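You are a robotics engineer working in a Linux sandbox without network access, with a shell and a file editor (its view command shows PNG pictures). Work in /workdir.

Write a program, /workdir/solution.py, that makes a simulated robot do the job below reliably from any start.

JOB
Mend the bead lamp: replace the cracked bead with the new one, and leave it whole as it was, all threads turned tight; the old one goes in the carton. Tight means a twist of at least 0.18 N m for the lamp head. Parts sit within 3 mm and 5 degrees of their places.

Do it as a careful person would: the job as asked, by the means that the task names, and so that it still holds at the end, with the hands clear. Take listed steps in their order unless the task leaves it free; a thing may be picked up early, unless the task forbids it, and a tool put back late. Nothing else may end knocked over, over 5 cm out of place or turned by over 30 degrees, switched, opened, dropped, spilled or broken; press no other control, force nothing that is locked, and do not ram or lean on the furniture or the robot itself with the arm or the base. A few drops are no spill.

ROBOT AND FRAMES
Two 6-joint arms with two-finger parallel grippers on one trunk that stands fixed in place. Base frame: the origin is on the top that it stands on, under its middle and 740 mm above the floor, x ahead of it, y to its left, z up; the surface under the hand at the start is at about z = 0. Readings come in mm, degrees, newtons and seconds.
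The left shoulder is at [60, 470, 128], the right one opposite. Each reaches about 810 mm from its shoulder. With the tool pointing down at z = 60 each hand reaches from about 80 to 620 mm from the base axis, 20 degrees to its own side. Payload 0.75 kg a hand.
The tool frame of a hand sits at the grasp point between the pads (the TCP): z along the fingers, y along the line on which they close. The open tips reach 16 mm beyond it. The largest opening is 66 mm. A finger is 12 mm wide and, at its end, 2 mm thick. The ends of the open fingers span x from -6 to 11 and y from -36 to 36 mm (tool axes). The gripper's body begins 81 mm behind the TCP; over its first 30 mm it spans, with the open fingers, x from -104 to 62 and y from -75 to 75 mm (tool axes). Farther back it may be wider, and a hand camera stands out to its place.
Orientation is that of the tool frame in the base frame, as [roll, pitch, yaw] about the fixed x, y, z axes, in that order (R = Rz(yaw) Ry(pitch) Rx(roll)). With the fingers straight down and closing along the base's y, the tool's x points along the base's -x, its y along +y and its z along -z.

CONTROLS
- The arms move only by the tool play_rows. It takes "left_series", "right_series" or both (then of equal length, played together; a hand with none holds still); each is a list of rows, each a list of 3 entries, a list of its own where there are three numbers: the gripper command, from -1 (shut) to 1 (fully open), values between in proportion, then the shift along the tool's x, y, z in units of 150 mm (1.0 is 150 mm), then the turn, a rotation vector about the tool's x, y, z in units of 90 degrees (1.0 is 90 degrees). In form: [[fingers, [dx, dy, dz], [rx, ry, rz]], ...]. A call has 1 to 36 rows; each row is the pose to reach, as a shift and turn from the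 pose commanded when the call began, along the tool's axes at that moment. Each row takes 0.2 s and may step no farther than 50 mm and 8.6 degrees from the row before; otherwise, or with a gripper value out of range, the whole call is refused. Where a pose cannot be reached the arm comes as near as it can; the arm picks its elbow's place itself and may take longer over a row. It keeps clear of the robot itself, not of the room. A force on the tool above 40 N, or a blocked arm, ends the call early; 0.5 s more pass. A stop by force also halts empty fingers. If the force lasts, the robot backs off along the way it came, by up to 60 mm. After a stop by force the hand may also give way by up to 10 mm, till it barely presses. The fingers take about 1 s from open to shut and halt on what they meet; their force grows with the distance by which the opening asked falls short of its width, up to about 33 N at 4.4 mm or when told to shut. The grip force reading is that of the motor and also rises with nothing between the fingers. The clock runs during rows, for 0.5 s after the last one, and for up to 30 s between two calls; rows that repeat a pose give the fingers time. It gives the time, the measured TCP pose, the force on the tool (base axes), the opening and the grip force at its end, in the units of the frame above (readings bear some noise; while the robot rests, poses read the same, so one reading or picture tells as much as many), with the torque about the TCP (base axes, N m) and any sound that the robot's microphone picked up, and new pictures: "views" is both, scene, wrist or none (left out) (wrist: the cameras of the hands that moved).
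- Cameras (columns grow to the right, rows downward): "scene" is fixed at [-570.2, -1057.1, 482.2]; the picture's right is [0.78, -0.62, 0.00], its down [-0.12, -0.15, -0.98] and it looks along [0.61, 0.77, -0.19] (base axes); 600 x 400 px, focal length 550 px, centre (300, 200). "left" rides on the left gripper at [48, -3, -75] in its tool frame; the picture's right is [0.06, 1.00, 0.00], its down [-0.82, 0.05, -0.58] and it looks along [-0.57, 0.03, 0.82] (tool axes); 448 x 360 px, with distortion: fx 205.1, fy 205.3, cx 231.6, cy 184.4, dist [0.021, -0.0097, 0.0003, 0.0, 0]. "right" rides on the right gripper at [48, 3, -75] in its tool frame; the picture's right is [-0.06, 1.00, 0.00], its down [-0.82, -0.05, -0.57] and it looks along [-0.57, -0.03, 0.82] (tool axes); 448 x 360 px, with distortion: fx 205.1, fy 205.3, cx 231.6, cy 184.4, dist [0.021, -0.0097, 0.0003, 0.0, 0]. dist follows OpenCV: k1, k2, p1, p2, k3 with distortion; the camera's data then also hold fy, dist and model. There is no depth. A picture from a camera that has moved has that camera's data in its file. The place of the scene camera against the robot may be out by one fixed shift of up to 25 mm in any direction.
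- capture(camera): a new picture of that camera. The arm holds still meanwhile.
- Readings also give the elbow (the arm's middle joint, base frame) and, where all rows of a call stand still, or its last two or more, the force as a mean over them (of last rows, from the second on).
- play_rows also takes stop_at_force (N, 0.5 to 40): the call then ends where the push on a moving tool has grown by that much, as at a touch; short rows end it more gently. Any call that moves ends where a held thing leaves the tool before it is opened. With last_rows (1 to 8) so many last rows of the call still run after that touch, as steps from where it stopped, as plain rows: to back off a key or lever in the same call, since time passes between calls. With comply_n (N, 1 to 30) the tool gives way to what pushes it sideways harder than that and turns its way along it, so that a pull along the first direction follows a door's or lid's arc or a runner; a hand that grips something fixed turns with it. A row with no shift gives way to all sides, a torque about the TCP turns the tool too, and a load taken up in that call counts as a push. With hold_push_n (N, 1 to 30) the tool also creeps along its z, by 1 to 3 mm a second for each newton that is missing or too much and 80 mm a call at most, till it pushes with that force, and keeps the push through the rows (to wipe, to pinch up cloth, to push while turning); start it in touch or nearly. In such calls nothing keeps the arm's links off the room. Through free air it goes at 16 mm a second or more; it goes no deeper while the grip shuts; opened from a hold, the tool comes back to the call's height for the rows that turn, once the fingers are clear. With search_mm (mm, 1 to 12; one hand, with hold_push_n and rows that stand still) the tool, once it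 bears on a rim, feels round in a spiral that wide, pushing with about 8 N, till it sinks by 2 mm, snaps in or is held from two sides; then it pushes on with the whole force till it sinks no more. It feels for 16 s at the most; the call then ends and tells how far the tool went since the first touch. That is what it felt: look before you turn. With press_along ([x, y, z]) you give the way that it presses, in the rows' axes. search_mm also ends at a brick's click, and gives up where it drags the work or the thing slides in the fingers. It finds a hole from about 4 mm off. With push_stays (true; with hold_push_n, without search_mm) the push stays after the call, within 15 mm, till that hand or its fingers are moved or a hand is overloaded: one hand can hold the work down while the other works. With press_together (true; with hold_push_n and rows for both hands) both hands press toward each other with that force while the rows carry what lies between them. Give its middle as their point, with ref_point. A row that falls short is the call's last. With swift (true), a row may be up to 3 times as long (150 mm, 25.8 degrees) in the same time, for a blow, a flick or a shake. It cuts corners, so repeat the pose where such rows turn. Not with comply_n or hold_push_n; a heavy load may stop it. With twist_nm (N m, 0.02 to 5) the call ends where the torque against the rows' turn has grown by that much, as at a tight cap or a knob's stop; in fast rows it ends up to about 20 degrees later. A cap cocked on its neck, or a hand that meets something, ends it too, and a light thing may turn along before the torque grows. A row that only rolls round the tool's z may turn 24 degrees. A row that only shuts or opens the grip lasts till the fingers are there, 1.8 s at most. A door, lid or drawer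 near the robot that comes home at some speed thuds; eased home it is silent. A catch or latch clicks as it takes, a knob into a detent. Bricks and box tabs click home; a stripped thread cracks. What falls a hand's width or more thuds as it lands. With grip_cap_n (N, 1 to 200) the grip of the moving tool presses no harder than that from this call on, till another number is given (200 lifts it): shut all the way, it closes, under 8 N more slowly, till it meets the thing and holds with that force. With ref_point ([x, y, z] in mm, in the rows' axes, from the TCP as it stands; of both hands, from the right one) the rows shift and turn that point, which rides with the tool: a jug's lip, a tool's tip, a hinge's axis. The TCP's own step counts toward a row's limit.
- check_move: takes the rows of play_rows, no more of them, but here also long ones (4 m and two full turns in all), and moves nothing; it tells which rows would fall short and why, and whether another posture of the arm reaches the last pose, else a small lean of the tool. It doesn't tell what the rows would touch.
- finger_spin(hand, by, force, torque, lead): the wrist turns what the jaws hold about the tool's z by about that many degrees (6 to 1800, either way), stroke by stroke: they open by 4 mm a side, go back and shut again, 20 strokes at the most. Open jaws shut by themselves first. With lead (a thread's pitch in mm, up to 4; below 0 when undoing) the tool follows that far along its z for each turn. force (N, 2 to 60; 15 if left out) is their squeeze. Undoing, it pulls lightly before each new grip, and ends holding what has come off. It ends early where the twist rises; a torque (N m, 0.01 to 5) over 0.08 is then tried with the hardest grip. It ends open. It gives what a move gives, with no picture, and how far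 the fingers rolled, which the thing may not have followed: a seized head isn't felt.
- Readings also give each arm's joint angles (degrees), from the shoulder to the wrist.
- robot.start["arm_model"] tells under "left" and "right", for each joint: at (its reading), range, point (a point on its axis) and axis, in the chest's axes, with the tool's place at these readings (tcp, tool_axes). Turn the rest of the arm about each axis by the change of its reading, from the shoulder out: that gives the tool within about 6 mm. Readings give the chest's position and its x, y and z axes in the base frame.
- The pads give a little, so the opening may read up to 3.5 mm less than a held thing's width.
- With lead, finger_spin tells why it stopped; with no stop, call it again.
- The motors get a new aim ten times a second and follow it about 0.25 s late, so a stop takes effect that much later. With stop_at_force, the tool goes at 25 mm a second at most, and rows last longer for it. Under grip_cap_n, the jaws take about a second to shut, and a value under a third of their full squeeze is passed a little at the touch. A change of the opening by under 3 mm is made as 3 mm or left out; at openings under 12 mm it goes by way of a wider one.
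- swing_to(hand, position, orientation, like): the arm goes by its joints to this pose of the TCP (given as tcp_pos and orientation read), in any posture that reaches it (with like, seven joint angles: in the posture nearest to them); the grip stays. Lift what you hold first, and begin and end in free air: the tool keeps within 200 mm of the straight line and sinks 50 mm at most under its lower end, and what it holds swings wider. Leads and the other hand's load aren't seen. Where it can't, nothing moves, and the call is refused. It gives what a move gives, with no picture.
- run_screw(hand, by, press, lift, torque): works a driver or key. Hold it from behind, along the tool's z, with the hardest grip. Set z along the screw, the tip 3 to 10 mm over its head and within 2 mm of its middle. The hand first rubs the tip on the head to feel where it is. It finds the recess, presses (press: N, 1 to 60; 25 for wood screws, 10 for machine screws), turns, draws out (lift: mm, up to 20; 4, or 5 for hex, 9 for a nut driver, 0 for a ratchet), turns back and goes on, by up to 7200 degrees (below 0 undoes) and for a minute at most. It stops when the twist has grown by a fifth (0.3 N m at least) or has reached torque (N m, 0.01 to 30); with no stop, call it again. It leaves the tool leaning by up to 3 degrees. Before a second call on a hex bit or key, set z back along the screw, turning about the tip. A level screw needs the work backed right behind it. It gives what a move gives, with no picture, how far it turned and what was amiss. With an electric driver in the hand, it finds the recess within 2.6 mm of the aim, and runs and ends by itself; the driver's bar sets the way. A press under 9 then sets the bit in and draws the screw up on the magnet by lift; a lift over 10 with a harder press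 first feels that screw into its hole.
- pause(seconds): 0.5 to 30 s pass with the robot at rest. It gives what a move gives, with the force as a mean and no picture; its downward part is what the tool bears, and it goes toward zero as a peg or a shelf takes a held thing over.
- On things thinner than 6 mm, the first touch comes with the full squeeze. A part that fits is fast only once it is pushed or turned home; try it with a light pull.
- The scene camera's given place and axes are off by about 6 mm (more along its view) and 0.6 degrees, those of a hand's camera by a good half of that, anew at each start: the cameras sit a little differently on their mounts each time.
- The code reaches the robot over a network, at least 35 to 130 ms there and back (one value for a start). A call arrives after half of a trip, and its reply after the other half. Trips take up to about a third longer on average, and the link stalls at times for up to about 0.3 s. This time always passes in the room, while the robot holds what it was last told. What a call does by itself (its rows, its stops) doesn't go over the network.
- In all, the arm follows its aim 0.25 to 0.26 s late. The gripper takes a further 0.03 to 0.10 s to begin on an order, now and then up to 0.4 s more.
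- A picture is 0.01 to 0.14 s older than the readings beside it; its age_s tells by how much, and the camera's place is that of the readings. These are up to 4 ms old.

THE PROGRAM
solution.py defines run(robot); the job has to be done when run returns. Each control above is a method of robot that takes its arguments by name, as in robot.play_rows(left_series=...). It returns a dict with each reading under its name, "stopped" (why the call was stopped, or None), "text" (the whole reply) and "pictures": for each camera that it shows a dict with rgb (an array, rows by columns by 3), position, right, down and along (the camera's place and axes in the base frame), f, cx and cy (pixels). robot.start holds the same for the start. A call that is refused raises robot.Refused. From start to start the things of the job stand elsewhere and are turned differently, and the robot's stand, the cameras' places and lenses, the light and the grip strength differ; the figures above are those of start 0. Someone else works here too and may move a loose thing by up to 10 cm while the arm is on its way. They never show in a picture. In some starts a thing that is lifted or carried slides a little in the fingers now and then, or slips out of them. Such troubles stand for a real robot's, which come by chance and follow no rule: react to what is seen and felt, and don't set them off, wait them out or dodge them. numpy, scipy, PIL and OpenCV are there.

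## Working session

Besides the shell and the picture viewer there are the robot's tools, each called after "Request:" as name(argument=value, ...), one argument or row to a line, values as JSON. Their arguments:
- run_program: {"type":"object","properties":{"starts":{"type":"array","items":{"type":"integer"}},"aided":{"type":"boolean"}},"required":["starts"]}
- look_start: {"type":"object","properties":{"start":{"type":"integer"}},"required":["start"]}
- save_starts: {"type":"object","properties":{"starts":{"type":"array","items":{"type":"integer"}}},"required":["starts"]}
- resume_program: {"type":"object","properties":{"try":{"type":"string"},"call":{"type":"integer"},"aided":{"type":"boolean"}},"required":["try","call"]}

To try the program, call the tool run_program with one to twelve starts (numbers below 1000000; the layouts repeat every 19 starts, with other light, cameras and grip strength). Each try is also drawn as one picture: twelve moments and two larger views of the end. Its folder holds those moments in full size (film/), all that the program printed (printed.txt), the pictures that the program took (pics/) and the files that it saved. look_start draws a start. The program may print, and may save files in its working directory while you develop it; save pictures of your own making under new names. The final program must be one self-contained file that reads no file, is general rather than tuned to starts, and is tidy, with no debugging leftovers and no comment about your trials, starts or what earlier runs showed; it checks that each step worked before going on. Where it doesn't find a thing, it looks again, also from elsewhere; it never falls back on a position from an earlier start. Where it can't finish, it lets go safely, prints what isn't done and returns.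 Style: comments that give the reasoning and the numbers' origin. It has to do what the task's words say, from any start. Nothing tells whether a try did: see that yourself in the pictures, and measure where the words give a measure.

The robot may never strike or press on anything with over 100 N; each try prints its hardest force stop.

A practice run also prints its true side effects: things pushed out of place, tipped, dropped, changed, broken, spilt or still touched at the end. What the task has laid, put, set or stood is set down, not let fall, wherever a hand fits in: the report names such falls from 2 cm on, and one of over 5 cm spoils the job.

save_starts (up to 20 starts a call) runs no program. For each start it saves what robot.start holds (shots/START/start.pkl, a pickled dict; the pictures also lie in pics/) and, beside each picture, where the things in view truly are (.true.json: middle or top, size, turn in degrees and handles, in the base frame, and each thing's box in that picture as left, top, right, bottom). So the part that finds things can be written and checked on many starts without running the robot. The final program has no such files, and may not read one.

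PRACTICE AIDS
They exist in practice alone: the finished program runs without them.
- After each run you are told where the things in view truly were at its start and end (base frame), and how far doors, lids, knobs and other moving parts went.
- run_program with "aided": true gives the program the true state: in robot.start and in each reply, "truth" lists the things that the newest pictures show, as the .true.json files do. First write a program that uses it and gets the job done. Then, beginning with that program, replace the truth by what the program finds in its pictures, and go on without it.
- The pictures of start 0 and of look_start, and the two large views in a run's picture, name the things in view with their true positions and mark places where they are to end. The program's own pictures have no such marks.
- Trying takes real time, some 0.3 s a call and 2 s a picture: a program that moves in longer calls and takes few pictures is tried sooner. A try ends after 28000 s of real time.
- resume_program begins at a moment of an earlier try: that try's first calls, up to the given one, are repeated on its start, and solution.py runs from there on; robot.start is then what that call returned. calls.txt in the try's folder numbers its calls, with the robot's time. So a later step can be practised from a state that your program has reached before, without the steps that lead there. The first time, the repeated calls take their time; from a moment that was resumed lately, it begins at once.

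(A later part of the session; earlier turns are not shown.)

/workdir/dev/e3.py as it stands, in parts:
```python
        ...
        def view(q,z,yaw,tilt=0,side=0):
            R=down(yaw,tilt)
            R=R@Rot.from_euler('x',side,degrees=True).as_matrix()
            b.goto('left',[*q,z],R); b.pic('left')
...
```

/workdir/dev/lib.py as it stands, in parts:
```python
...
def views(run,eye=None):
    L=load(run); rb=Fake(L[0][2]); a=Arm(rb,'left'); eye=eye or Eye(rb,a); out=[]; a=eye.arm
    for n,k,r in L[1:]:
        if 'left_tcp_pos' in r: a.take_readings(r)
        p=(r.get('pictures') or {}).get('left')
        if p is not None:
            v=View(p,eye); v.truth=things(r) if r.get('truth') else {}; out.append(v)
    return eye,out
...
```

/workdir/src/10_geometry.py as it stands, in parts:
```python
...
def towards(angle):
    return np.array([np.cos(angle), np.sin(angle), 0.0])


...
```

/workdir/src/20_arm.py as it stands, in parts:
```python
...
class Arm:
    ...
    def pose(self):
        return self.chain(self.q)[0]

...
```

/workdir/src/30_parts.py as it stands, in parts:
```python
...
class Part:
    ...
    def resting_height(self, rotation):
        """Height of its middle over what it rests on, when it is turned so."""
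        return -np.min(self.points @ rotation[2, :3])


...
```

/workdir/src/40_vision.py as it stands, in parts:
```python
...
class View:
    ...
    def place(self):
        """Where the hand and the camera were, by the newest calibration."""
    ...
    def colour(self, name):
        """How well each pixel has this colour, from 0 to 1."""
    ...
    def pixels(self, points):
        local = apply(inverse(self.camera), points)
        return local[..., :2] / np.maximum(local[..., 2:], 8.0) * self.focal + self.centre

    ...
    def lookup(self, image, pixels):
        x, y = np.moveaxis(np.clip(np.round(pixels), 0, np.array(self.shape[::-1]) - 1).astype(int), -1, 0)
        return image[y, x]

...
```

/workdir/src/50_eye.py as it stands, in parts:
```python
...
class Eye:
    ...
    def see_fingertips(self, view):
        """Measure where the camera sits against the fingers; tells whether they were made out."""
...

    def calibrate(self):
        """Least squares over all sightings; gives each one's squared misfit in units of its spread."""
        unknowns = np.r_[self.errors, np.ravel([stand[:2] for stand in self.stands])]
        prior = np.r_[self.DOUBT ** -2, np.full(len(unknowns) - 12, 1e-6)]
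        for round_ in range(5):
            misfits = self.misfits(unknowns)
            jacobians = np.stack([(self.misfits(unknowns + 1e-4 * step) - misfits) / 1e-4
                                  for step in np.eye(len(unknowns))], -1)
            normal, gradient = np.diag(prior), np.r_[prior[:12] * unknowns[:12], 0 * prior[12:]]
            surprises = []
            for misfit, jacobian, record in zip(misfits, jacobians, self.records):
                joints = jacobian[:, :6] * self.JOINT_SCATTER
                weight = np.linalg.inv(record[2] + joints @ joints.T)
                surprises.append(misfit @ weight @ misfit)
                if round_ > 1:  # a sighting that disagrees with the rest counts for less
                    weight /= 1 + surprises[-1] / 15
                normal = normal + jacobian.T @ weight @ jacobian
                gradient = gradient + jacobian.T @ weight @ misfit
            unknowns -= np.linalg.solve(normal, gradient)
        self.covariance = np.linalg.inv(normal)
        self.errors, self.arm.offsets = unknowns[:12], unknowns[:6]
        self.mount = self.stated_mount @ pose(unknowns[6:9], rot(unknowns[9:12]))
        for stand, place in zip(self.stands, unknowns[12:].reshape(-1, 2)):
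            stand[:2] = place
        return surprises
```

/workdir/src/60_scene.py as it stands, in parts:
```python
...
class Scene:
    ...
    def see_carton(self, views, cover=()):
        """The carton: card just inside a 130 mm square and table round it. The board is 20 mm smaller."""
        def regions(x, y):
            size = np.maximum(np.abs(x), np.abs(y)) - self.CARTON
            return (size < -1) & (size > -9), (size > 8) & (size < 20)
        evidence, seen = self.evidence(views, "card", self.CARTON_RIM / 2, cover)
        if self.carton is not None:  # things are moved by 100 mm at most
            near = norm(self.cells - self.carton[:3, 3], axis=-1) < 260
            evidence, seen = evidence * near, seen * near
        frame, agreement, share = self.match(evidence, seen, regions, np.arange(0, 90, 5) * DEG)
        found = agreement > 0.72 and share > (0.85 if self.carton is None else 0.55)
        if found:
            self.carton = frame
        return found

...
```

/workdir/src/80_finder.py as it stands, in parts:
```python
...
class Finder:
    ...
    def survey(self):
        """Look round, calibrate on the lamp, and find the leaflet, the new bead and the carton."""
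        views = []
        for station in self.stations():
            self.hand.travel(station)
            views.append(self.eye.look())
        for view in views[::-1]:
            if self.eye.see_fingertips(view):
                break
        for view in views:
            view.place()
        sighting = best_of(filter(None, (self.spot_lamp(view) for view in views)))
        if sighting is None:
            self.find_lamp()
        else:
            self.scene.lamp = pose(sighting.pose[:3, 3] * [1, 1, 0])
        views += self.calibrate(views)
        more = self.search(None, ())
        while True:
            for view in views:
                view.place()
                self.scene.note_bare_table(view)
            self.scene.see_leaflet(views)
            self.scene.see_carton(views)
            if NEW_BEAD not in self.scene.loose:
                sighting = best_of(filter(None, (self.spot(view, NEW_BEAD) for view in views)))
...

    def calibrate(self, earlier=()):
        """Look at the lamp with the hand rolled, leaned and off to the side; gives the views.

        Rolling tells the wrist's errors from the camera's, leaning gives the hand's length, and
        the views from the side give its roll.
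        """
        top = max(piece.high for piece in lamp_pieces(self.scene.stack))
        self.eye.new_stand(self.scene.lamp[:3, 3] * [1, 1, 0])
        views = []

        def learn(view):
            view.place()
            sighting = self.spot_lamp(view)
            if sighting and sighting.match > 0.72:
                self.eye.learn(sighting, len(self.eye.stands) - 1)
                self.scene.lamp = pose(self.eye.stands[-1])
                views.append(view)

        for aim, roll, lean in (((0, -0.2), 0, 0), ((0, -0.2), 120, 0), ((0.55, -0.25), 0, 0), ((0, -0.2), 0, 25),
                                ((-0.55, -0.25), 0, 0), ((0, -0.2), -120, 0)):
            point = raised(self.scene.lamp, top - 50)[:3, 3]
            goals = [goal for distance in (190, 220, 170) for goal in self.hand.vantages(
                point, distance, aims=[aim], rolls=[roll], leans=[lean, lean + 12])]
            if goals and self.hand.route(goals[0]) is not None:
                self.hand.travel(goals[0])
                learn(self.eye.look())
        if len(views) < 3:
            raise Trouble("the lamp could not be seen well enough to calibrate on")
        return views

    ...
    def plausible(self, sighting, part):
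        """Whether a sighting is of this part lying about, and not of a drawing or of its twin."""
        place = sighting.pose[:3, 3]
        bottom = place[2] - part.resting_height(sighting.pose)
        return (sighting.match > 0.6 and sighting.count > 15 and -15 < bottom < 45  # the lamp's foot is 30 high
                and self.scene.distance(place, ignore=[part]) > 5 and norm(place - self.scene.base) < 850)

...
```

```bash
    return '-' if t is None else '%s t%s' % (t.get('centre'), t.get('tilt'))
def _desc(a):
    if isinstance(a, Part): return a.name
    if isinstance(a, Sighting): return 'S(%.2f n%d %s ax%s)' % (a.match, a.count, np.round(a.pose[:3, 3], 1).tolist(), np.round(a.pose[:3, 2], 3).tolist())
    if isinstance(a, np.ndarray): return np.round(a[:3, 3] if a.shape == (4, 4) else a, 1).tolist() if a.size <= 3 or a.shape == (4, 4) else '.'
    if isinstance(a, (float, np.floating)): return round(float(a), 2)
    if isinstance(a, (bool, np.bool_, int, str)) or a is None: return a
    return '.'
def _wrap(cls, name, extra=None, enter=False):
    f = getattr(cls, name)
    @_ft.wraps(f)
    def g(self, *a, **k):
        if enter: _say('>>', name, *[_desc(x) for x in a])
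        try: r = f(self, *a, **k)
        except Trouble as e:
            _say('  !!', name, e); raise
        if not enter: _say('  ', name, *[_desc(x) for x in a], *['%s=%s' % (i, _desc(x)) for i, x in k.items()], '->', _desc(r), *(extra(self, r, *a) if extra else ()))
        return r
    setattr(cls, name, g)
for _n in 'fetch pick_up park set_down discard straddle take_off thread enter crown unscrew tighten check recover lift_off'.split(): _wrap(Job, _n, enter=True)
for _n in 'survey calibrate find find_lamp find_carton'.split(): _wrap(Finder, _n, enter=True)
_at = lambda s, *a: ('at', s.arm.pose[:3, 3], 'F', s.arm.force)
_wrap(Hand, 'slide', _at); _wrap(Hand, 'press', _at); _wrap(Hand, 'travel', lambda s, *a: ('q', np.round(s.arm.q / DEG)) + _at(s)[:2]); _wrap(Hand, 'shut_on', lambda s, *a: ('w', s.arm.width))
_wrap(Arm, 'settle', lambda s, *a: ('at', s.pose[:3, 3]))
_wrap(Hand, 'measure_hold', lambda s, *a: (s.hold[:3, 3], 'ax', s.hold[:3, 2], 'at', s.load_pose[:3, 3], _true(s.held.name)))
_wrap(Finder, 'spot_lamp', lambda s, *a: (_true('lamp foot'),)); _wrap(Finder, 'spot', lambda s, r, v, p: (_true(p.name),))
_wrap(Finder, 'seated', lambda s, r, v, p, *a: (_true(p.name),)); _wrap(Finder, 'track', lambda s, r, v, p: (s.scene.loose[p][:3, 3], s.scene.loose[p][:3, 2], _true(p.name)))
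_wrap(Job, 'roll', lambda s, *a: ('q6', s.arm.q[5] / DEG, 'M', s.arm.torque[2], 'z', s.arm.pose[2, 3]))
_wrap(Scene, 'match', lambda s, r, *a: (r[0][:2, 3], bearing(r[0][:3, 0]) / DEG, float(r[1]), float(r[2])))
_wrap(Eye, 'calibrate', lambda s, r: (s.errors[:6] / DEG, s.errors[6:9], 'chi', np.round(r)[-8:], 'sd', np.sqrt(np.diag(s.covariance))[:6] / DEG))
E
cat > dev/harness.py <<'E'


# ---- development harness (not part of the final program) ----
import pickle as _pickle, time as _time, traceback as _tb
class _End(BaseException): pass
class _Logged:
    def __init__(s, robot):
        s._r = robot; s.start = robot.start; s.Refused = robot.Refused; s.n = 0; s.clock = 0; s.replay = []
        if globals().get('REPLAY'):
            s.replay = _pickle.load(open('/workdir/runs/%s/log.pkl' % REPLAY[0], 'rb'))[:REPLAY[1] + 1]; s.start = s._unpack(s.replay[0][2])
        s.log = [('start', {}, s._pack(s.start))]; s.truth = s.start.get('truth')
    def _pack(s, r):
        r = dict(r)
        if r.get('pictures'): r['pictures'] = {c: dict(p, rgb=cv2.imencode('.png', p['rgb'])[1]) for c, p in r['pictures'].items()}
        return r
    def _unpack(s, r):
        r = dict(r)
        if r.get('pictures'): r['pictures'] = {c: dict(p, rgb=cv2.imdecode(p['rgb'], 1)) for c, p in r['pictures'].items()}
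        return r
    def __getattr__(s, name):
        def call(**k):
            s.n += 1
            if s.n < len(s.replay):
                n0, k0, r = s.replay[s.n]
                if n0 != name or set(k0) != set(k):
                    _say('REPLAY DIVERGED', n0, name, list(k0), list(k)); raise _End()
                s.log.append(s.replay[s.n])
                if 'refused' in r: raise s.Refused(r['refused'])
                r = s._unpack(r)
            else:
                if globals().get('OFFLINE'): raise _End()
                try: r = getattr(s._r, name)(**k)
                except s.Refused as e:
                    s.log.append((name, k, {'refused': str(e)})); _say('REFUSED', name, e); raise
                s.log.append((name, k, s._pack(r)))
            s.truth = r.get('truth', s.truth); s.clock = r.get('clock', s.clock)
            if r.get('stopped'): _say('     STOP:', r['stopped'][:170])
            extra = [l for l in r['text'].split('\n') if 'sound' in l.lower() or 'heard' in l.lower()]
            if extra: _say('     SOUND', extra)
            return r
        return call
    def thing(s, name):
        T = s.truth
        if T is None: return None
        T = T['things'] if isinstance(T, dict) else T
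        for t in T:
            if t['name'] == name: return t
_inner = run
def run(robot):
    global ROBOT
    ROBOT = _Logged(robot); t0 = _time.time()
    try: _inner(ROBOT)
    except _End: print('end of replay at', ROBOT.n)
    except BaseException: _tb.print_exc(file=__import__('sys').stdout)
    finally:
        print('real %.0f s, cpu %.0f s, clock %.0f, calls %d, pictures %d' % (_time.time() - t0, _time.process_time(), ROBOT.clock, ROBOT.n, sum(n == 'capture' for n, k, r in ROBOT.log)))
        open('/tmp/trace.txt' if globals().get('OFFLINE') else 'trace.txt', 'w').write('\n'.join(_LOG) + '\n')
        if not globals().get('OFFLINE'): _pickle.dump(ROBOT.log, open('log.pkl', 'wb'))
E
cat > dev/build.sh <<'E'
#!/bin/sh
# dev build: [run call] resumes with the state rebuilt from that run's log
cd /workdir; cat src/*.py dev/trace.py dev/harness.py > solution.py
[ -n "$1" ] && echo "REPLAY = ('$1', $2)" >> solution.py
python3 -m py_compile solution.py
E
cat > dev/replay.py <<'E'
import sys,glob
src=''.join(open(f).read() for f in sorted(glob.glob('/workdir/src/*.py'))+['/workdir/dev/trace.py','/workdir/dev/harness.py'])
open('/tmp/sol.py','w').write(src); exec(compile(src,'/tmp/sol.py','exec'))
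REPLAY=(sys.argv[1],int(sys.argv[2]) if len(sys.argv)>2 else 10**6); OFFLINE=True
class R:
    start=None
    class Refused(Exception): pass
run(R())
E
chmod +x dev/build.sh; dev/build.sh
cat > /tmp/t1.py <<'E'
exec(open('/workdir/dev/lib.py').read())
for run in RUNS('008')[:12]:
    eye,V=views(run); sc=Scene(eye.arm); hand=Hand(eye.arm,eye,sc); F=Finder(hand); t0=time.time()
    ok=[eye.see_fingertips(v) for v in V[3:4]]
    for v in V: v.place()
    S=best_of(filter(None,(F.spot_lamp(v) for v in V[:4]))); sc.lamp=pose(S.pose[:3,3]*[1,1,0]); eye.new_stand(sc.lamp[:3,3])
    for v in V[4:11]:
        v.place(); S=F.spot_lamp(v) if v.width>60 else None
        if S and S.match>.72: eye.learn(S,len(eye.stands)-1); sc.lamp=pose(eye.stands[-1])
    W=[v for v in V[:7] if v.width>60]
    for v in W: v.place(); sc.note_bare_table(v)
    m=sc.match
    def mm(*a):
        r=m(*a); print('(%.2f %.2f)'%r[1:],end=' '); return r
    sc.match=mm
    sc.see_leaflet(W); sc.see_carton(W); S=best_of(filter(None,(F.spot(v,NEW_BEAD) for v in W)))
    T={}
    for v in V: T.update(v.truth)
    f=lambda P,n:None if P is None else (P[:2,3]-T[n]['centre'][:2]).round()
    lf=T['leaflet']; yaw=(lf['yaw']+90)*DEG
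    print(run,ok,len(eye.stands),'lamp',f(sc.lamp,'lamp foot'),'carton',f(sc.carton,'carton'),'bead',S and (round(S.match,2),(S.pose[:3,3]-T['bead']['centre']).round()),'leaf',None if sc.leaflet is None else (apply(inverse(pose(lf['centre'],rot(yaw*UP))),sc.leaflet[:3,3])[:2].round(),round((bearing(sc.leaflet[:3,0])-yaw)/DEG)),'%.1fs'%(time.time()-t0),len(sc.free_spots(SHADE,sc.lamp[:3,3])))
E
python3 /tmp/t1.py
```

```text
(0.86 1.00) (0.94 0.99) 008_start0 [np.False_] 1 lamp [-1. -4.] carton [ 0. -8.] bead (np.float64(0.96), array([ 1., -2., -2.])) leaf (array([-97.,   1.]), -1) 2.0s 62
(0.87 1.00) (0.79 1.00) 008_start1 [np.False_] 1 lamp [-0. -3.] carton [  1. -15.] bead (np.float64(1.0), array([-0., -1., -4.])) leaf (array([-97.,  -4.]), 0) 2.1s 65
(0.77 1.00) (0.90 0.87) 008_start2 [np.True_] 1 lamp [-6. -1.] carton [-7. -9.] bead (np.float64(0.97), array([-7., -2., -5.])) leaf (array([-101.,   -2.]), 0) 2.4s 55
(0.87 1.00) (0.88 1.00) 008_start26 [np.True_] 1 lamp [ 2. -2.] carton [ 6. -7.] bead (np.float64(1.0), array([ 3.,  1., -3.])) leaf (array([-93.,  -7.]), 1) 1.7s 61
(0.88 1.00) (0.74 1.00) 008_start28 [np.True_] 1 lamp [ 1. -8.] carton [ -2. -11.] bead (np.float64(1.0), array([ 3., -7.,  5.])) leaf (array([-93.,   1.]), -2) 2.1s 64
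(0.85 1.00) (0.80 1.00) 008_start29 [np.False_] 1 lamp [-3. -3.] carton [ -7. -14.] bead (np.float64(1.0), array([-1., -8., -2.])) leaf (array([-98.,  -5.]), 0) 1.9s 61
(0.87 1.00) (0.82 0.99) 008_start3 [np.True_] 1 lamp [-2. -4.] carton [-7. -7.] bead (np.float64(1.0), array([ 0., -2., -2.])) leaf (array([-96.,  -1.]), -1) 1.7s 59
(0.87 1.00) (0.90 0.98) 008_start30 [np.True_] 1 lamp [8. 3.] carton [11. -5.] bead (np.float64(0.8), array([ 7.,  8., -4.])) leaf (array([-91.,   5.]), 1) 1.7s 57
(0.88 1.00) (0.85 1.00) 008_start4 [np.True_] 1 lamp [11. -2.] carton [12. -6.] bead (np.float64(0.96), array([ 9., -2., -1.])) leaf (array([-85.,  -5.]), 1) 1.8s 68
(0.87 1.00) (0.89 1.00) 008_start5 [np.True_] 1 lamp [ 4. -0.] carton [ 5. -6.] bead (np.float64(1.0), array([ 3.,  1., -3.])) leaf (array([-95.,   3.]), -1) 1.9s 64
(0.85 1.00) (0.83 1.00) 008_start6 [np.True_] 1 lamp [ -6. -10.] carton [-13. -13.] bead None leaf (array([-94., -13.]), -1) 1.6s 52
(0.86 1.00) (0.86 1.00) 008_start8 [np.True_] 1 lamp [7. 1.] carton [ 7. -3.] bead (np.float64(0.76), array([543.,  82.,   3.])) leaf (array([-93.,   3.]), 1) 2.0s 58
```

```bash
cd /workdir && python3 - <<'E'
s=open('src/60_scene.py').read()
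s=s.replace('self.CARTON_RIM / 2, cover)','0.8 * self.CARTON_RIM, cover)')
open('src/60_scene.py','w').write(s)
s=open('src/80_finder.py').read()
s=s.replace('''        place = sighting.pose[:3, 3]
        bottom = place[2] - part.resting_height(sighting.pose)
        return (sighting.match > 0.6 and sighting.count > 15 and -15 < bottom < 45  # the lamp's foot is 30 high
''','''        place, view = sighting.pose[:3, 3], sighting.view
        bottom = place[2] - part.resting_height(sighting.pose)
        around = view.pixels(place * [1, 1, 0] + [105 * towards(angle) for angle in np.arange(0, 2 * np.pi, 0.2)])
        return (sighting.match > 0.6 and sighting.count > 15 and -15 < bottom < 45  # the lamp's foot is 30 high
                and view.lookup(view.colour("table"), around).mean() > 0.15
''')
s=s.replace('''        for view in views[::-1]:
            if self.eye.see_fingertips(view):
                break
''','''        tips_seen = any(self.eye.see_fingertips(view) for view in views[::-1])
''').replace('''        views += self.calibrate(views)
''','''        views += self.calibrate()
        if not tips_seen:
            any(self.eye.see_fingertips(view) for view in views[::-1])
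''').replace("def calibrate(self, earlier=()):","def calibrate(self):")
open('src/80_finder.py','w').write(s)
E
python3 /tmp/t1.py | cut -c1-150; dev/build.sh
```

```text
(0.86 1.00) (0.97 0.98) 008_start0 [np.False_] 1 lamp [-1. -4.] carton [-4. -4.] bead (np.float64(0.96), array([ 1., -2., -2.])) leaf (array([-97.,   
(0.87 1.00) (0.84 1.00) 008_start1 [np.False_] 1 lamp [-0. -3.] carton [-3. -3.] bead (np.float64(1.0), array([-0., -1., -4.])) leaf (array([-97.,  -4
(0.77 1.00) (0.95 0.86) 008_start2 [np.True_] 1 lamp [-6. -1.] carton [-7. -5.] bead (np.float64(0.97), array([-7., -2., -5.])) leaf (array([-101.,   
(0.87 1.00) (0.92 1.00) 008_start26 [np.True_] 1 lamp [ 2. -2.] carton [2. 1.] bead (np.float64(1.0), array([ 3.,  1., -3.])) leaf (array([-93.,  -7.]
(0.88 1.00) (0.83 1.00) 008_start28 [np.True_] 1 lamp [ 1. -8.] carton [-2. -3.] bead (np.float64(1.0), array([ 3., -7.,  5.])) leaf (array([-93.,   1
(0.85 1.00) (0.85 1.00) 008_start29 [np.False_] 1 lamp [-3. -3.] carton [-11.  -2.] bead (np.float64(1.0), array([-1., -8., -2.])) leaf (array([-98., 
(0.87 1.00) (0.89 0.99) 008_start3 [np.True_] 1 lamp [-2. -4.] carton [-7. -3.] bead (np.float64(1.0), array([ 0., -2., -2.])) leaf (array([-96.,  -1.
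(0.87 1.00) (0.95 0.97) 008_start30 [np.True_] 1 lamp [8. 3.] carton [7. 3.] bead (np.float64(0.8), array([ 7.,  8., -4.])) leaf (array([-91.,   5.]),
(0.88 1.00) (0.89 1.00) 008_start4 [np.True_] 1 lamp [11. -2.] carton [ 8. -2.] bead (np.float64(0.96), array([ 9., -2., -1.])) leaf (array([-85.,  -5
(0.87 1.00) (0.94 1.00) 008_start5 [np.True_] 1 lamp [ 4. -0.] carton [5. 2.] bead (np.float64(1.0), array([ 3.,  1., -3.])) leaf (array([-95.,   3.])
(0.85 1.00) (0.90 1.00) 008_start6 [np.True_] 1 lamp [ -6. -10.] carton [-13.  -9.] bead None leaf (array([-94., -13.]), -1) 1.7s 52
(0.86 1.00) (0.92 1.00) 008_start8 [np.True_] 1 lamp [7. 1.] carton [7. 1.] bead None leaf (array([-93.,   3.]), 1) 1.9s 58
```

Request:
run_program(
  starts=[0,2,6],
  aided=true,
)

```text
start 0: the program ran to its end; ended at 577 s after 366 calls; force stops 0; side effects: none; picture: runs/009_start0/film.png
truly, at the start (base frame, mm): lamp foot middle [182.0, 175.0, 85.0], turned -80.0 degrees; yellow drum middle [182.0, 175.0, 45.0], turned -80.0 degrees; bead middle [217.0, 417.0, 31.0], turned 26.0 degrees; pink disc middle [182.0, 175.0, 115.0], turned -80.0 degrees; blue spindle middle [182.0, 175.0, 141.0], turned -80.0 degrees; dome shade middle [182.0, 175.0, 208.0], turned -80.0 degrees; cracked bead middle [182.0, 175.0, 83.0], turned -80.0 degrees; scrap tray top [256.0, -40.0, 4.0], turned -108.0 degrees; leaflet middle [472.0, 408.0, 133.0], turned -80.0 degrees; scarf middle [307.0, -371.0, 25.0], its own corners [[291.0, -389.0, 6.0], [272.0, -489.0, 36.0], [252.0, -434.0, 53.0], [410.0, -254.0, 1.0]], 25% lying open; small board middle [238.0, 436.0, 4.0], turned -85.0 degrees
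truly, at the end (base frame, mm): lamp foot middle [179.0, 170.0, 85.0], turned 21.0 degrees; yellow drum middle [179.0, 170.0, 45.0], turned 21.0 degrees; bead middle [355.0, 762.0, 23.0], turned -11.0 degrees; pink disc middle [236.0, 563.0, 9.0], turned 117.0 degrees; blue spindle middle [278.0, 303.0, 17.0], turned 45.0 degrees; dome shade middle [160.0, 722.0, 36.0], turned 59.0 degrees; lamp head middle [44.0, 245.0, 29.0], turned -125.0 degrees; cracked bead middle [254.0, -38.0, 27.0], turned 17.0 degrees; scrap tray top [256.0, -40.0, 4.0], turned -108.0 degrees; scarf middle [307.0, -371.0, 25.0], its own corners [[291.0, -389.0, 6.0], [272.0, -489.0, 36.0], [252.0, -434.0, 53.0], [410.0, -254.0, 1.0]], 25% lying open; small board middle [238.0, 436.0, 4.0], turned -85.0 degrees; leaflet middle [472.0, 408.0, 133.0], turned -80.0 degrees
Trouble: the fingers did not get hold of the shade
Trouble: the fingers did not get hold of the shade
Trouble: the hand cannot reach where it has to go
Trouble: the new bead could not be lined up with the rod
Trouble: the hand cannot reach where it has to go
Trouble: the hand cannot reach where it has to go
Trouble: the hand cannot reach where it has to go
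Trouble: the hand cannot reach where it has to go
Trouble: the hand cannot reach where it has to go
Trouble: the hand cannot reach where it has to go
Trouble: the hand cannot reach where it has to go
Trouble: the hand cannot reach where it has to go
Trouble: the hand cannot reach where it has to go
Trouble: the hand cannot reach where it has to go
Trouble: the hand has no clear way to where it has to go
Not done: the new bead is not on the lamp; the disc is not on the lamp; the spindle is not on the lamp; the lamp head is not on the lamp; the shade is not on the lamp
real 1429 s, cpu 18 s, clock 577, calls 366, pictures 98

start 2: the program ran to its end; ended at 682 s after 428 calls; force stops 0; side effects: none; picture: runs/009_start2/film.png
truly, at the start (base frame, mm): lamp foot middle [185.0, 27.0, 85.0], turned -88.0 degrees; yellow drum middle [185.0, 27.0, 45.0], turned -88.0 degrees; bead middle [277.0, 238.0, 26.0], turned -126.0 degrees; pink disc middle [185.0, 27.0, 115.0], turned -88.0 degrees; blue spindle middle [185.0, 27.0, 141.0], turned -88.0 degrees; dome shade middle [185.0, 27.0, 208.0], turned -88.0 degrees; cracked bead middle [185.0, 27.0, 83.0], turned -88.0 degrees; scrap tray top [191.0, -163.0, 4.0], turned -60.0 degrees; leaflet middle [405.0, 306.0, 133.0], turned -92.0 degrees; carton middle [191.0, -163.0, 14.0], turned -60.0 degrees; small board middle [208.0, 321.0, 4.0], turned -101.0 degrees
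truly, at the end (base frame, mm): lamp foot middle [175.0, 38.0, 85.0], turned -92.0 degrees; yellow drum middle [175.0, 38.0, 45.0], turned -92.0 degrees; bead middle [175.0, 38.0, 83.0], turned 129.0 degrees; pink disc middle [175.0, 38.0, 115.0], turned -92.0 degrees; blue spindle middle [175.0, 38.0, 141.0], turned -90.0 degrees; dome shade middle [45.0, 202.0, 36.0], turned -100.0 degrees; lamp head middle [175.0, 38.0, 186.0], turned -58.0 degrees; cracked bead middle [192.0, -172.0, 27.0], turned -90.0 degrees; scrap tray top [191.0, -163.0, 4.0], turned -60.0 degrees; carton middle [191.0, -163.0, 14.0], turned -60.0 degrees; scarf middle [257.0, -521.0, 25.0], its own corners [[241.0, -539.0, 6.0], [222.0, -639.0, 36.0], [202.0, -584.0, 53.0], [360.0, -404.0, 1.0]], 25% lying open; small board middle [208.0, 321.0, 4.0], turned -101.0 degrees; leaflet middle [405.0, 306.0, 133.0], turned -92.0 degrees
Trouble: the fingers did not get hold of the shade
Trouble: the fingers did not get hold of the lamp head
Trouble: the hand has no clear way to where it has to go
Trouble: the hand has no clear way to where it has to go
Trouble: the hand has no clear way to where it has to go
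Trouble: the hand has no clear way to where it has to go
Trouble: the hand has no clear way to where it has to go
Trouble: the hand has no clear way to where it has to go
Trouble: the hand has no clear way to where it has to go
Trouble: the hand has no clear way to where it has to go
Trouble: the hand has no clear way to where it has to go
Trouble: the hand has no clear way to where it has to go
Trouble: the hand has no clear way to where it has to go
Trouble: the hand has no clear way to where it has to go
Trouble: the hand has no clear way to where it has to go
Not done: the shade is not on the lamp; the lamp head is not tight
real 1684 s, cpu 20 s, clock 682, calls 428, pictures 94

start 6: the program ran to its end; ended at 891 s after 619 calls; force stops 0; side effects: none; picture: runs/009_start6/film.png
truly, at the start (base frame, mm): lamp foot middle [218.0, 124.0, 85.0], turned -9.0 degrees; yellow drum middle [218.0, 124.0, 45.0], turned -9.0 degrees; bead middle [222.0, 487.0, 26.0], turned -148.0 degrees; pink disc middle [218.0, 124.0, 115.0], turned -9.0 degrees; blue spindle middle [218.0, 124.0, 141.0], turned -9.0 degrees; dome shade middle [218.0, 124.0, 208.0], turned -9.0 degrees; cracked bead middle [218.0, 124.0, 83.0], turned -9.0 degrees; scrap tray top [249.0, -131.0, 4.0], turned -80.0 degrees; scarf middle [307.0, -471.0, 25.0], its own corners [[291.0, -489.0, 6.0], [272.0, -589.0, 36.0], [252.0, -534.0, 53.0], [410.0, -354.0, 1.0]], 25% lying open; leaflet middle [467.0, 344.0, 133.0], turned -100.0 degrees; small board middle [250.0, 310.0, 4.0], turned -85.0 degrees
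truly, at the end (base frame, mm): lamp foot middle [217.0, 126.0, 85.0], turned -10.0 degrees; yellow drum middle [217.0, 126.0, 45.0], turned -10.0 degrees; bead middle [217.0, 126.0, 83.0], turned -32.0 degrees; pink disc middle [217.0, 126.0, 115.0], turned -6.0 degrees; blue spindle middle [217.0, 126.0, 141.0], turned -12.0 degrees; dome shade middle [229.0, 665.0, 36.0], turned 108.0 degrees; lamp head middle [141.0, 270.0, 29.0], turned 27.0 degrees; cracked bead middle [250.0, -135.0, 27.0], turned -17.0 degrees; scrap tray top [249.0, -131.0, 4.0], turned -80.0 degrees; scarf middle [307.0, -471.0, 25.0], its own corners [[291.0, -489.0, 6.0], [272.0, -589.0, 36.0], [252.0, -534.0, 53.0], [410.0, -354.0, 1.0]], 25% lying open; leaflet middle [467.0, 344.0, 133.0], turned -100.0 degrees; small board middle [250.0, 310.0, 4.0], turned -85.0 degrees
Trouble: the fingers did not get hold of the shade
Trouble: the fingers did not get hold of the shade
Trouble: the fingers did not get hold of the shade
Trouble: the fingers did not get hold of the shade
Trouble: the lamp head was not found
Trouble: the lamp head was not found
Trouble: the lamp head was not found
Trouble: the lamp head was not found
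Trouble: the lamp head was not found
Trouble: the lamp head was not found
Trouble: the lamp head was not found
Trouble: the lamp head was not found
Trouble: the lamp head was not found
Trouble: the lamp head was not found
Not done: the lamp head is not on the lamp; the shade is not on the lamp
real 1933 s, cpu 46 s, clock 891, calls 619, pictures 200
```

```bash
cd /workdir; cut -c1-210 runs/009_start0/trace.txt | grep -v "spot_lamp\|spot \." | head -130
```

```text
[0 0] >> survey
[1 4]    travel [109.2, 653.3, 350.0] -> [109.2, 653.3, 350.0] q [-76.0, -27.0, 92.0, 0.0, 115.0, -0.0] at [108.09, 652.3, 347.74]
[3 7]    travel [232.2, 550.1, 350.0] -> [232.2, 550.1, 350.0] q [-25.0, -26.0, 91.0, -0.0, 115.0, 0.0] at [232.76, 551.19, 350.53]
[5 10]    travel [232.2, 389.5, 350.0] -> [232.2, 389.5, 350.0] q [25.0, -27.0, 92.0, -0.0, 115.0, -0.0] at [231.14, 389.9, 350.05]
[7 12]    travel [109.2, 286.3, 350.0] -> [109.2, 286.3, 350.0] q [75.0, -26.0, 91.0, 0.0, 115.0, 0.0] at [109.55, 285.25, 349.92]
[8 12]    calibrate -> . [-0.0, -0.0, 0.0, 0.0, 0.0, 0.0] [-0.69, 3.25, 2.85] chi [0.0] sd [0.5, 2.0, 2.0, 3.0, 3.0, 3.0]
[8 12] >> calibrate
[9 15]    travel [184.7, 210.3, 293.6] -> [184.7, 210.3, 293.6] q [64.0, -13.0, 91.0, 0.0, 101.0, 0.0] at [184.91, 210.29, 295.39]
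[10 15]    calibrate -> . [-0.0, -0.08, -0.09, 2.0, 0.42, 0.02] [-0.68, 3.26, 2.85] chi [0.0, 0.0] sd [0.5, 1.44, 1.4, 0.33, 0.45, 3.0]
[11 20]    travel [160.8, 144.8, 293.6] -> [160.8, 144.8, 293.6] q [73.0, -2.0, 81.0, 0.0, 102.0, 124.0] at [161.58, 145.98, 290.4]
[12 20]    calibrate -> . [0.0, 0.46, -0.68, 2.08, 0.0, -2.23] [-0.68, 3.7, 2.83] chi [1.0, 1.0, 2.0] sd [0.5, 1.03, 1.1, 0.21, 0.26, 1.44]
[13 25]    travel [91.9, 146.3, 276.3] -> [91.9, 146.3, 276.3] q [85.0, -6.0, 88.0, -0.0, 98.0, 16.0] at [92.05, 144.26, 274.03]
[14 25]    calibrate -> . [-0.0, 0.7, -0.96, 1.83, -0.03, -1.84] [-0.89, 3.72, 2.81] chi [1.0, 3.0, 3.0, 4.0] sd [0.5, 0.75, 0.82, 0.18, 0.23, 0.88]
[15 27]    travel [152.6, 234.5, 270.5] -> [152.6, 234.5, 270.5] q [69.0, -36.0, 117.0, -0.0, 74.0, 1.0] at [151.38, 236.31, 271.79]
[16 27]    calibrate -> . [-0.0, 0.85, -1.02, 1.75, 0.06, -2.55] [-0.86, 3.84, 2.79] chi [2.0, 3.0, 4.0, 5.0, 6.0] sd [0.5, 0.46, 0.47, 0.17, 0.22, 0.65]
[17 29]    travel [255.7, 220.9, 276.4] -> [255.7, 220.9, 276.4] q [52.0, -7.0, 89.0, 0.0, 98.0, -16.0] at [256.25, 219.92, 276.98]
[18 29]    calibrate -> . [-0.0, 0.83, -1.03, 1.7, 0.12, -2.46] [-0.83, 3.92, 2.8] chi [2.0, 3.0, 4.0, 5.0, 5.0, 1.0] sd [0.5, 0.4, 0.41, 0.16, 0.2, 0.55]
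[19 35]    travel [214.7, 165.9, 293.8] -> [214.7, 165.9, 293.8] q [63.0, -2.0, 80.0, -0.0, 102.0, -125.0] at [214.42, 166.61, 293.57]
[20 35]    calibrate -> . [-0.0, 0.85, -1.07, 1.71, 0.11, -2.41] [-0.8, 3.89, 2.69] chi [3.0, 3.0, 3.0, 6.0, 6.0, 1.0, 2.0] sd [0.5, 0.38, 0.4, 0.12, 0.17, 0.54]
[20 35]    match . . . . -> . [380.0, 388.0] 9.0 0.84 1.0
[20 35]    match . . . . -> . [252.0, -44.0] 70.0 0.93 1.0
[20 35] >> take_off shade
[20 35] >> straddle shade .
[21 42]    travel [182.8, 166.5, 273.8] [183.6, 167.1, 273.8] [181.7, 166.4, 273.8] [184.0, 168.1, 273.8] [180.8, 166.8, 273.8] [183.9, 169.1, 273.8] [180.2, 167.6, 273.8] -> [182.8, 166.5, 273.8] q [68.0, -5.0
[23 43]    settle [183.2, 166.1, 273.8] 1.5 -> None at [184.01, 166.33, 274.13]
[24 45]    slide [183.2, 166.1, 234.9] 14.0 -> True at [183.09, 165.88, 235.19] F [1.5, -4.4, 1.7]
[25 45]    seated . shade -> S(0.78 n187 [182.3, 167.4, 208.4] ax[-0.004, -0.001, 1.0]) [182.0, 175.0, 208.0] t0
[25 45]    settle [183.1, 165.6, 235.4] -> None at [183.09, 165.88, 235.19]
[28 48]    shut_on shade [182.3, 167.4, 208.4] -> False w 65.8
[28 48]   !! take_off the fingers did not get hold of the shade
[28 48] >> recover
[30 51]    slide [182.7, 166.7, 273.8] 14.0 -> True at [183.17, 166.47, 275.48] F [-1.8, 3.0, -3.4]
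[30 51] >> take_off shade
[30 51] >> straddle shade .
[31 52]    travel [183.1, 165.6, 273.8] [183.9, 166.2, 273.8] [182.0, 165.5, 273.8] [184.3, 167.2, 273.8] [181.1, 165.9, 273.8] [184.2, 168.2, 273.8] [180.5, 166.7, 273.8] -> [183.1, 165.6, 273.8] q [68.0, -5.0
[32 52]    settle [183.3, 166.4, 273.8] 1.5 -> None at [183.52, 166.18, 274.49]
[33 54]    slide [183.3, 166.4, 235.0] 14.0 -> True at [184.32, 165.92, 232.75] F [1.8, -3.7, 0.8]
[34 54]    seated . shade -> S(0.81 n186 [182.5, 167.5, 208.7] ax[-0.004, -0.001, 1.0]) [182.0, 175.0, 208.0] t0
[37 57]    settle [183.2, 165.7, 235.7] -> None at [183.87, 166.49, 235.72]
[40 60]    shut_on shade [182.5, 167.5, 208.7] -> False w 65.8
[40 60]   !! take_off the fingers did not get hold of the shade
[40 60] >> recover
[42 63]    slide [183.5, 167.3, 273.8] 14.0 -> True at [183.83, 167.7, 275.19] F [-2.0, 3.4, -2.3]
[42 63] >> take_off shade
[42 63] >> straddle shade .
[43 63]    travel [183.2, 165.7, 273.8] [184.1, 166.3, 273.8] [182.2, 165.5, 273.8] [184.5, 167.3, 273.8] [181.2, 166.0, 273.8] [184.3, 168.3, 273.8] [180.6, 166.8, 273.8] -> [183.2, 165.7, 273.8] q [68.0, -5.0
[46 65]    settle [183.6, 166.6, 273.8] 1.5 -> None at [182.97, 166.59, 274.22]
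[47 67]    slide [183.6, 166.6, 234.9] 14.0 -> True at [183.91, 166.87, 235.7] F [1.3, -4.4, 2.6]
[48 67]    seated . shade -> S(0.76 n186 [182.9, 168.0, 208.6] ax[-0.004, -0.001, 1.0]) [183.0, 175.0, 208.0] t0
[51 70]    settle [183.7, 166.1, 235.6] -> None at [182.87, 165.45, 236.66]
[53 72]    shut_on shade [182.9, 168.0, 208.6] -> True w 21.0
[53 72] >> lift_off
[54 75]    slide [183.4, 165.9, 293.3] 14.0 -> True at [183.66, 167.12, 293.64] F [-1.5, 3.0, -4.3]
[55 75]    measure_hold -> . [2.01, 0.06, 28.04] ax [-0.0, -0.0, -1.0] at [183.02, 168.81, 265.59] [183.0, 176.0, 265.0] t0
[55 75] >> park
[55 75] >> set_down [180.0, 720.0, 0.0] .
[58 84]    travel [180.7, 721.8, 99.0] [181.0, 721.6, 99.0] [180.4, 721.9, 99.0] [181.3, 721.4, 99.0] -> [180.7, 721.8, 99.0] q [-64.0, -10.0, 126.0, -0.0, 63.0, 2.0] at [179.76, 720.78, 100.68]
[59 84]    measure_hold -> . [2.03, 0.06, 28.29] ax [-0.01, 0.0, -1.0] at [178.82, 719.13, 72.38] [174.0, 716.0, 70.0] t0
[60 86]    slide [180.8, 721.6, 68.3] 14.0 -> True at [181.35, 720.92, 68.19] F [-0.4, -0.1, 0.5]
[62 89]    press 52.3 -> True at [182.11, 721.44, 66.16] F [0.4, -0.7, 3.6]
[64 92]    slide [182.5, 720.8, 105.3] -> True at [182.66, 721.35, 105.42] F [0.7, 0.7, -2.6]
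[65 92]    track . shade -> False [181.38, 719.8, 37.86] [-0.0, 0.0, 1.0] [160.0, 722.0, 36.0] t0
[65 92] >> find shade
[66 94]    travel [174.0, 700.9, 193.3] [165.5, 707.1, 193.3] [184.4, 699.7, 193.3] [161.3, 716.8, 193.3] -> [174.0, 700.9, 193.3] q [-64.0, -19.0, 116.0, -0.0, 83.0, -0.0] at [171.8, 700.77, 193.59]
[67 94] >> calibrate
[68 100]    travel [168.6, 197.2, 265.4] -> [168.6, 197.2, 265.4] q [68.0, -12.0, 96.0, -0.0, 96.0, 0.0] at [170.38, 198.62, 263.06]
[69 100]    calibrate -> . [-0.0, 0.81, -0.99, 1.73, 0.04, -2.44] [-0.79, 3.83, 2.68] chi [2.0, 3.0, 3.0, 5.0, 7.0, 2.0, 2.0, 2.0] sd [0.5, 0.38, 0.41, 0.12, 0.16, 0.54]
[70 105]    travel [163.4, 141.7, 265.4] -> [163.4, 141.7, 265.4] q [73.0, -2.0, 86.0, -0.0, 97.0, 124.0] at [162.22, 140.83, 264.91]
[71 105]    calibrate -> . [-0.0, 0.78, -0.96, 1.74, 0.01, -2.46] [-0.8, 3.88, 2.7] chi [3.0, 2.0, 5.0, 7.0, 2.0, 2.0, 2.0, 0.0] sd [0.5, 0.37, 0.4, 0.1, 0.15, 0.54]
[72 110]    travel [93.4, 144.9, 247.8] -> [93.4, 144.9, 247.8] q [84.0, -6.0, 94.0, -0.0, 93.0, 16.0] at [92.81, 144.39, 245.05]
[73 110]    calibrate -> . [-0.0, 0.72, -0.87, 1.76, -0.05, -2.41] [-0.77, 3.82, 2.66] chi [2.0, 5.0, 9.0, 3.0, 2.0, 2.0, 0.0, 7.0] sd [0.5, 0.36, 0.39, 0.09, 0.15, 0.53]
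[74 113]    travel [152.2, 234.2, 242.2] -> [152.2, 234.2, 242.2] q [68.0, -37.0, 123.0, -0.0, 69.0, 0.0] at [152.85, 235.62, 243.86]
[75 113]    calibrate -> . [-0.0, 0.19, -0.3, 1.77, -0.12, -2.31] [-0.75, 3.79, 2.7] chi [6.0, 13.0, 4.0, 3.0, 0.0, 0.0, 6.0, 3.0] sd [0.5, 0.29, 0.3, 0.09, 0.14, 0.5]
[76 115]    travel [253.9, 224.0, 248.0] -> [253.9, 224.0, 248.0] q [52.0, -8.0, 96.0, 0.0, 93.0, -17.0] at [254.26, 222.89, 248.18]
[77 115]    calibrate -> . [-0.0, 0.12, -0.22, 1.79, -0.16, -2.44] [-0.77, 3.74, 2.69] chi [14.0, 5.0, 3.0, 0.0, 0.0, 5.0, 2.0, 3.0] sd [0.5, 0.27, 0.29, 0.09, 0.14, 0.48]
[78 120]    travel [212.8, 168.9, 265.4] -> [212.8, 168.9, 265.4] q [64.0, -4.0, 87.0, -1.0, 96.0, -125.0] at [211.97, 169.07, 265.25]
[79 120]    calibrate -> . [-0.0, 0.13, -0.24, 1.82, -0.16, -2.45] [-0.79, 3.71, 2.68] chi [5.0, 3.0, 0.0, 0.0, 5.0, 2.0, 3.0, 0.0] sd [0.5, 0.26, 0.29, 0.08, 0.13, 0.48]
[79 120] >> take_off lamp head
[79 120] >> unscrew
[79 120] >> straddle lamp head .
[80 123]    travel [180.1, 171.2, 245.5] -> [180.1, 171.2, 245.5] q [68.0, -7.0, 95.0, 0.0, 92.0, -160.0] at [180.74, 170.45, 242.51]
[82 124]    settle [180.0, 171.5, 245.5] 1.5 -> None at [180.05, 171.26, 245.23]
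[83 127]    slide [180.0, 171.5, 187.8] 14.0 -> True at [179.33, 171.64, 190.68] F [-0.4, -1.4, 2.5]
[84 127]    seated . lamp head -> S(0.78 n192 [179.3, 171.6, 185.0] ax[0.008, -0.004, 1.0]) [182.0, 175.0, 186.0] t0
[85 128]    settle [179.3, 171.6, 187.0] -> None at [179.62, 171.53, 186.89]
[87 130]    shut_on lamp head [179.3, 171.6, 185.0] -> True w 39.3
[88 137]    roll -5.59 0.21 follow=True -> True q6 159.9 M -0.04 z 187.65
[90 142]    roll 5.59 0.38 -> True q6 -159.04 M 0.05 z 185.4
[91 142]    seated . lamp head -> S(0.78 n203 [179.4, 171.9, 186.4] ax[0.007, -0.005, 1.0]) [182.0, 175.0, 188.0] t0
[94 145]    settle [179.4, 171.9, 188.4] -> None at [179.82, 172.26, 189.48]
[96 147]    shut_on lamp head [179.4, 171.9, 186.4] -> True w 38.9
[97 154]    roll -5.59 0.21 follow=True -> True q6 159.9 M -0.05 z 192.06
[99 159]    roll 5.59 0.38 -> True q6 -158.96 M 0.0 z 191.92
[100 159]    seated . lamp head -> S(0.80 n189 [180.0, 172.6, 187.3] ax[0.007, -0.009, 1.0]) [182.0, 176.0, 189.0] t0
[103 161]    settle [180.0, 172.6, 189.3] -> None at [179.92, 172.56, 190.58]
[105 164]    shut_on lamp head [180.0, 172.6, 187.3] -> True w 39.1
[106 170]    roll -5.59 0.21 follow=True -> True q6 159.92 M -0.04 z 192.15
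[108 175]    roll 5.59 0.38 -> True q6 -159.35 M 0.0 z 192.41
[109 175]    seated . lamp head -> S(0.82 n194 [179.6, 172.8, 188.8] ax[0.007, -0.01, 1.0]) [182.0, 176.0, 190.0] t0
[112 178]    settle [179.6, 172.8, 190.8] -> None at [178.63, 173.27, 192.41]
[114 180]    shut_on lamp head [179.6, 172.8, 188.8] -> True w 39.1
[115 186]    roll -5.59 0.21 follow=True -> True q6 159.62 M -0.01 z 193.33
[116 188]    slide [180.3, 173.4, 202.3] 8 -> True at [179.99, 173.48, 198.86] F [1.5, -0.8, -4.2]
[118 188]    slide [180.3, 173.4, 193.3] -> True at [180.25, 173.82, 193.25] F [4.4, 0.0, 2.4]
[120 194]    roll 5.58 0.38 -> True q6 -159.42 M -0.02 z 192.78
[121 194]    seated . lamp head -> S(0.79 n196 [179.7, 172.6, 189.3] ax[0.006, -0.009, 1.0]) [182.0, 176.0, 191.0] t0
[124 196]    settle [179.7, 172.6, 191.3] -> None at [179.32, 172.19, 192.72]
[126 199]    shut_on lamp head [179.7, 172.6, 189.3] -> True w 38.9
[127 205]    roll -5.59 0.21 follow=True -> True q6 159.75 M 0.01 z 193.15
[128 206]    slide [176.9, 166.4, 202.2] 8 -> True at [176.91, 169.53, 201.17] F [0.8, -1.1, -3.9]
[129 206] >> lift_off
[130 208]    slide [176.9, 169.5, 216.0] 14.0 -> True at [176.83, 170.85, 215.3] F [1.0, -1.0, -3.7]
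[131 208]    measure_hold -> . [-4.37, -0.02, 2.82] ax [-0.0, -0.01, -1.0] at [176.71, 175.24, 212.51] [179.0, 178.0, 214.0] t1
[131 208] >> park
[131 208] >> set_down [40.0, 240.0, 0.0] .
[134 218]    travel [40.4, 244.4, 66.3] [39.7, 244.4, 66.3] [41.2, 244.2, 66.3] [38.9, 244.2, 66.3] -> [40.4, 244.4, 66.3] q [95.0, -16.0, 140.0, 0.0, 56.0, -0.0] at [39.49, 244.75, 67.34]
[135 218]    measure_hold -> . [-4.52, 0.06, 2.85] ax [0.0, -0.01, -1.0] at [39.12, 240.23, 64.52] [41.0, 244.0, 65.0] t1
[136 220]    slide [40.4, 244.5, 35.4] 14.0 -> True at [41.09, 243.87, 35.81] F [-0.8, -0.7, 1.5]
[138 223]    press 19.35 -> True at [41.82, 244.95, 30.28] F [-0.4, 0.2, 3.8]
[140 226]    slide [42.4, 245.1, 87.3] -> True at [42.25, 243.36, 89.42] F [-1.1, -1.3, -3.0]
[141 226]    track . lamp head -> True [41.52, 241.03, 27.6] [0.0, 0.01, 1.0] [44.0, 245.0, 29.0] t0
[141 226] >> take_off spindle
[141 226] >> straddle spindle .
[143 230]    travel [180.5, 170.7, 200.5] [181.3, 171.4, 200.5] [179.5, 170.6, 200.5] [181.7, 172.3, 200.5] [178.5, 171.0, 200.5] [181.6, 173.3, 200.5] [177.9, 171.9, 200.5] -> [180.5, 170.7, 200.5] q [68.0, -7
[145 231]    settle [177.7, 165.3, 200.5] 1.5 -> None at [177.45, 165.36, 199.9]
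[146 234]    slide [177.7, 165.3, 149.0] 14.0 -> True at [177.53, 165.55, 148.2] F [0.3, -0.9, 2.0]
[147 234]    seated . spindle -> S(0.87 n119 [177.0, 166.8, 143.7] ax[0.008, -0.019, 1.0]) [179.0, 171.0, 141.0] t0
[148 234]    settle [177.7, 165.0, 149.7] -> None at [177.83, 164.36, 149.83]
[150 237]    shut_on spindle [177.0, 166.8, 143.7] -> True w 48.9
[150 237] >> lift_off
```

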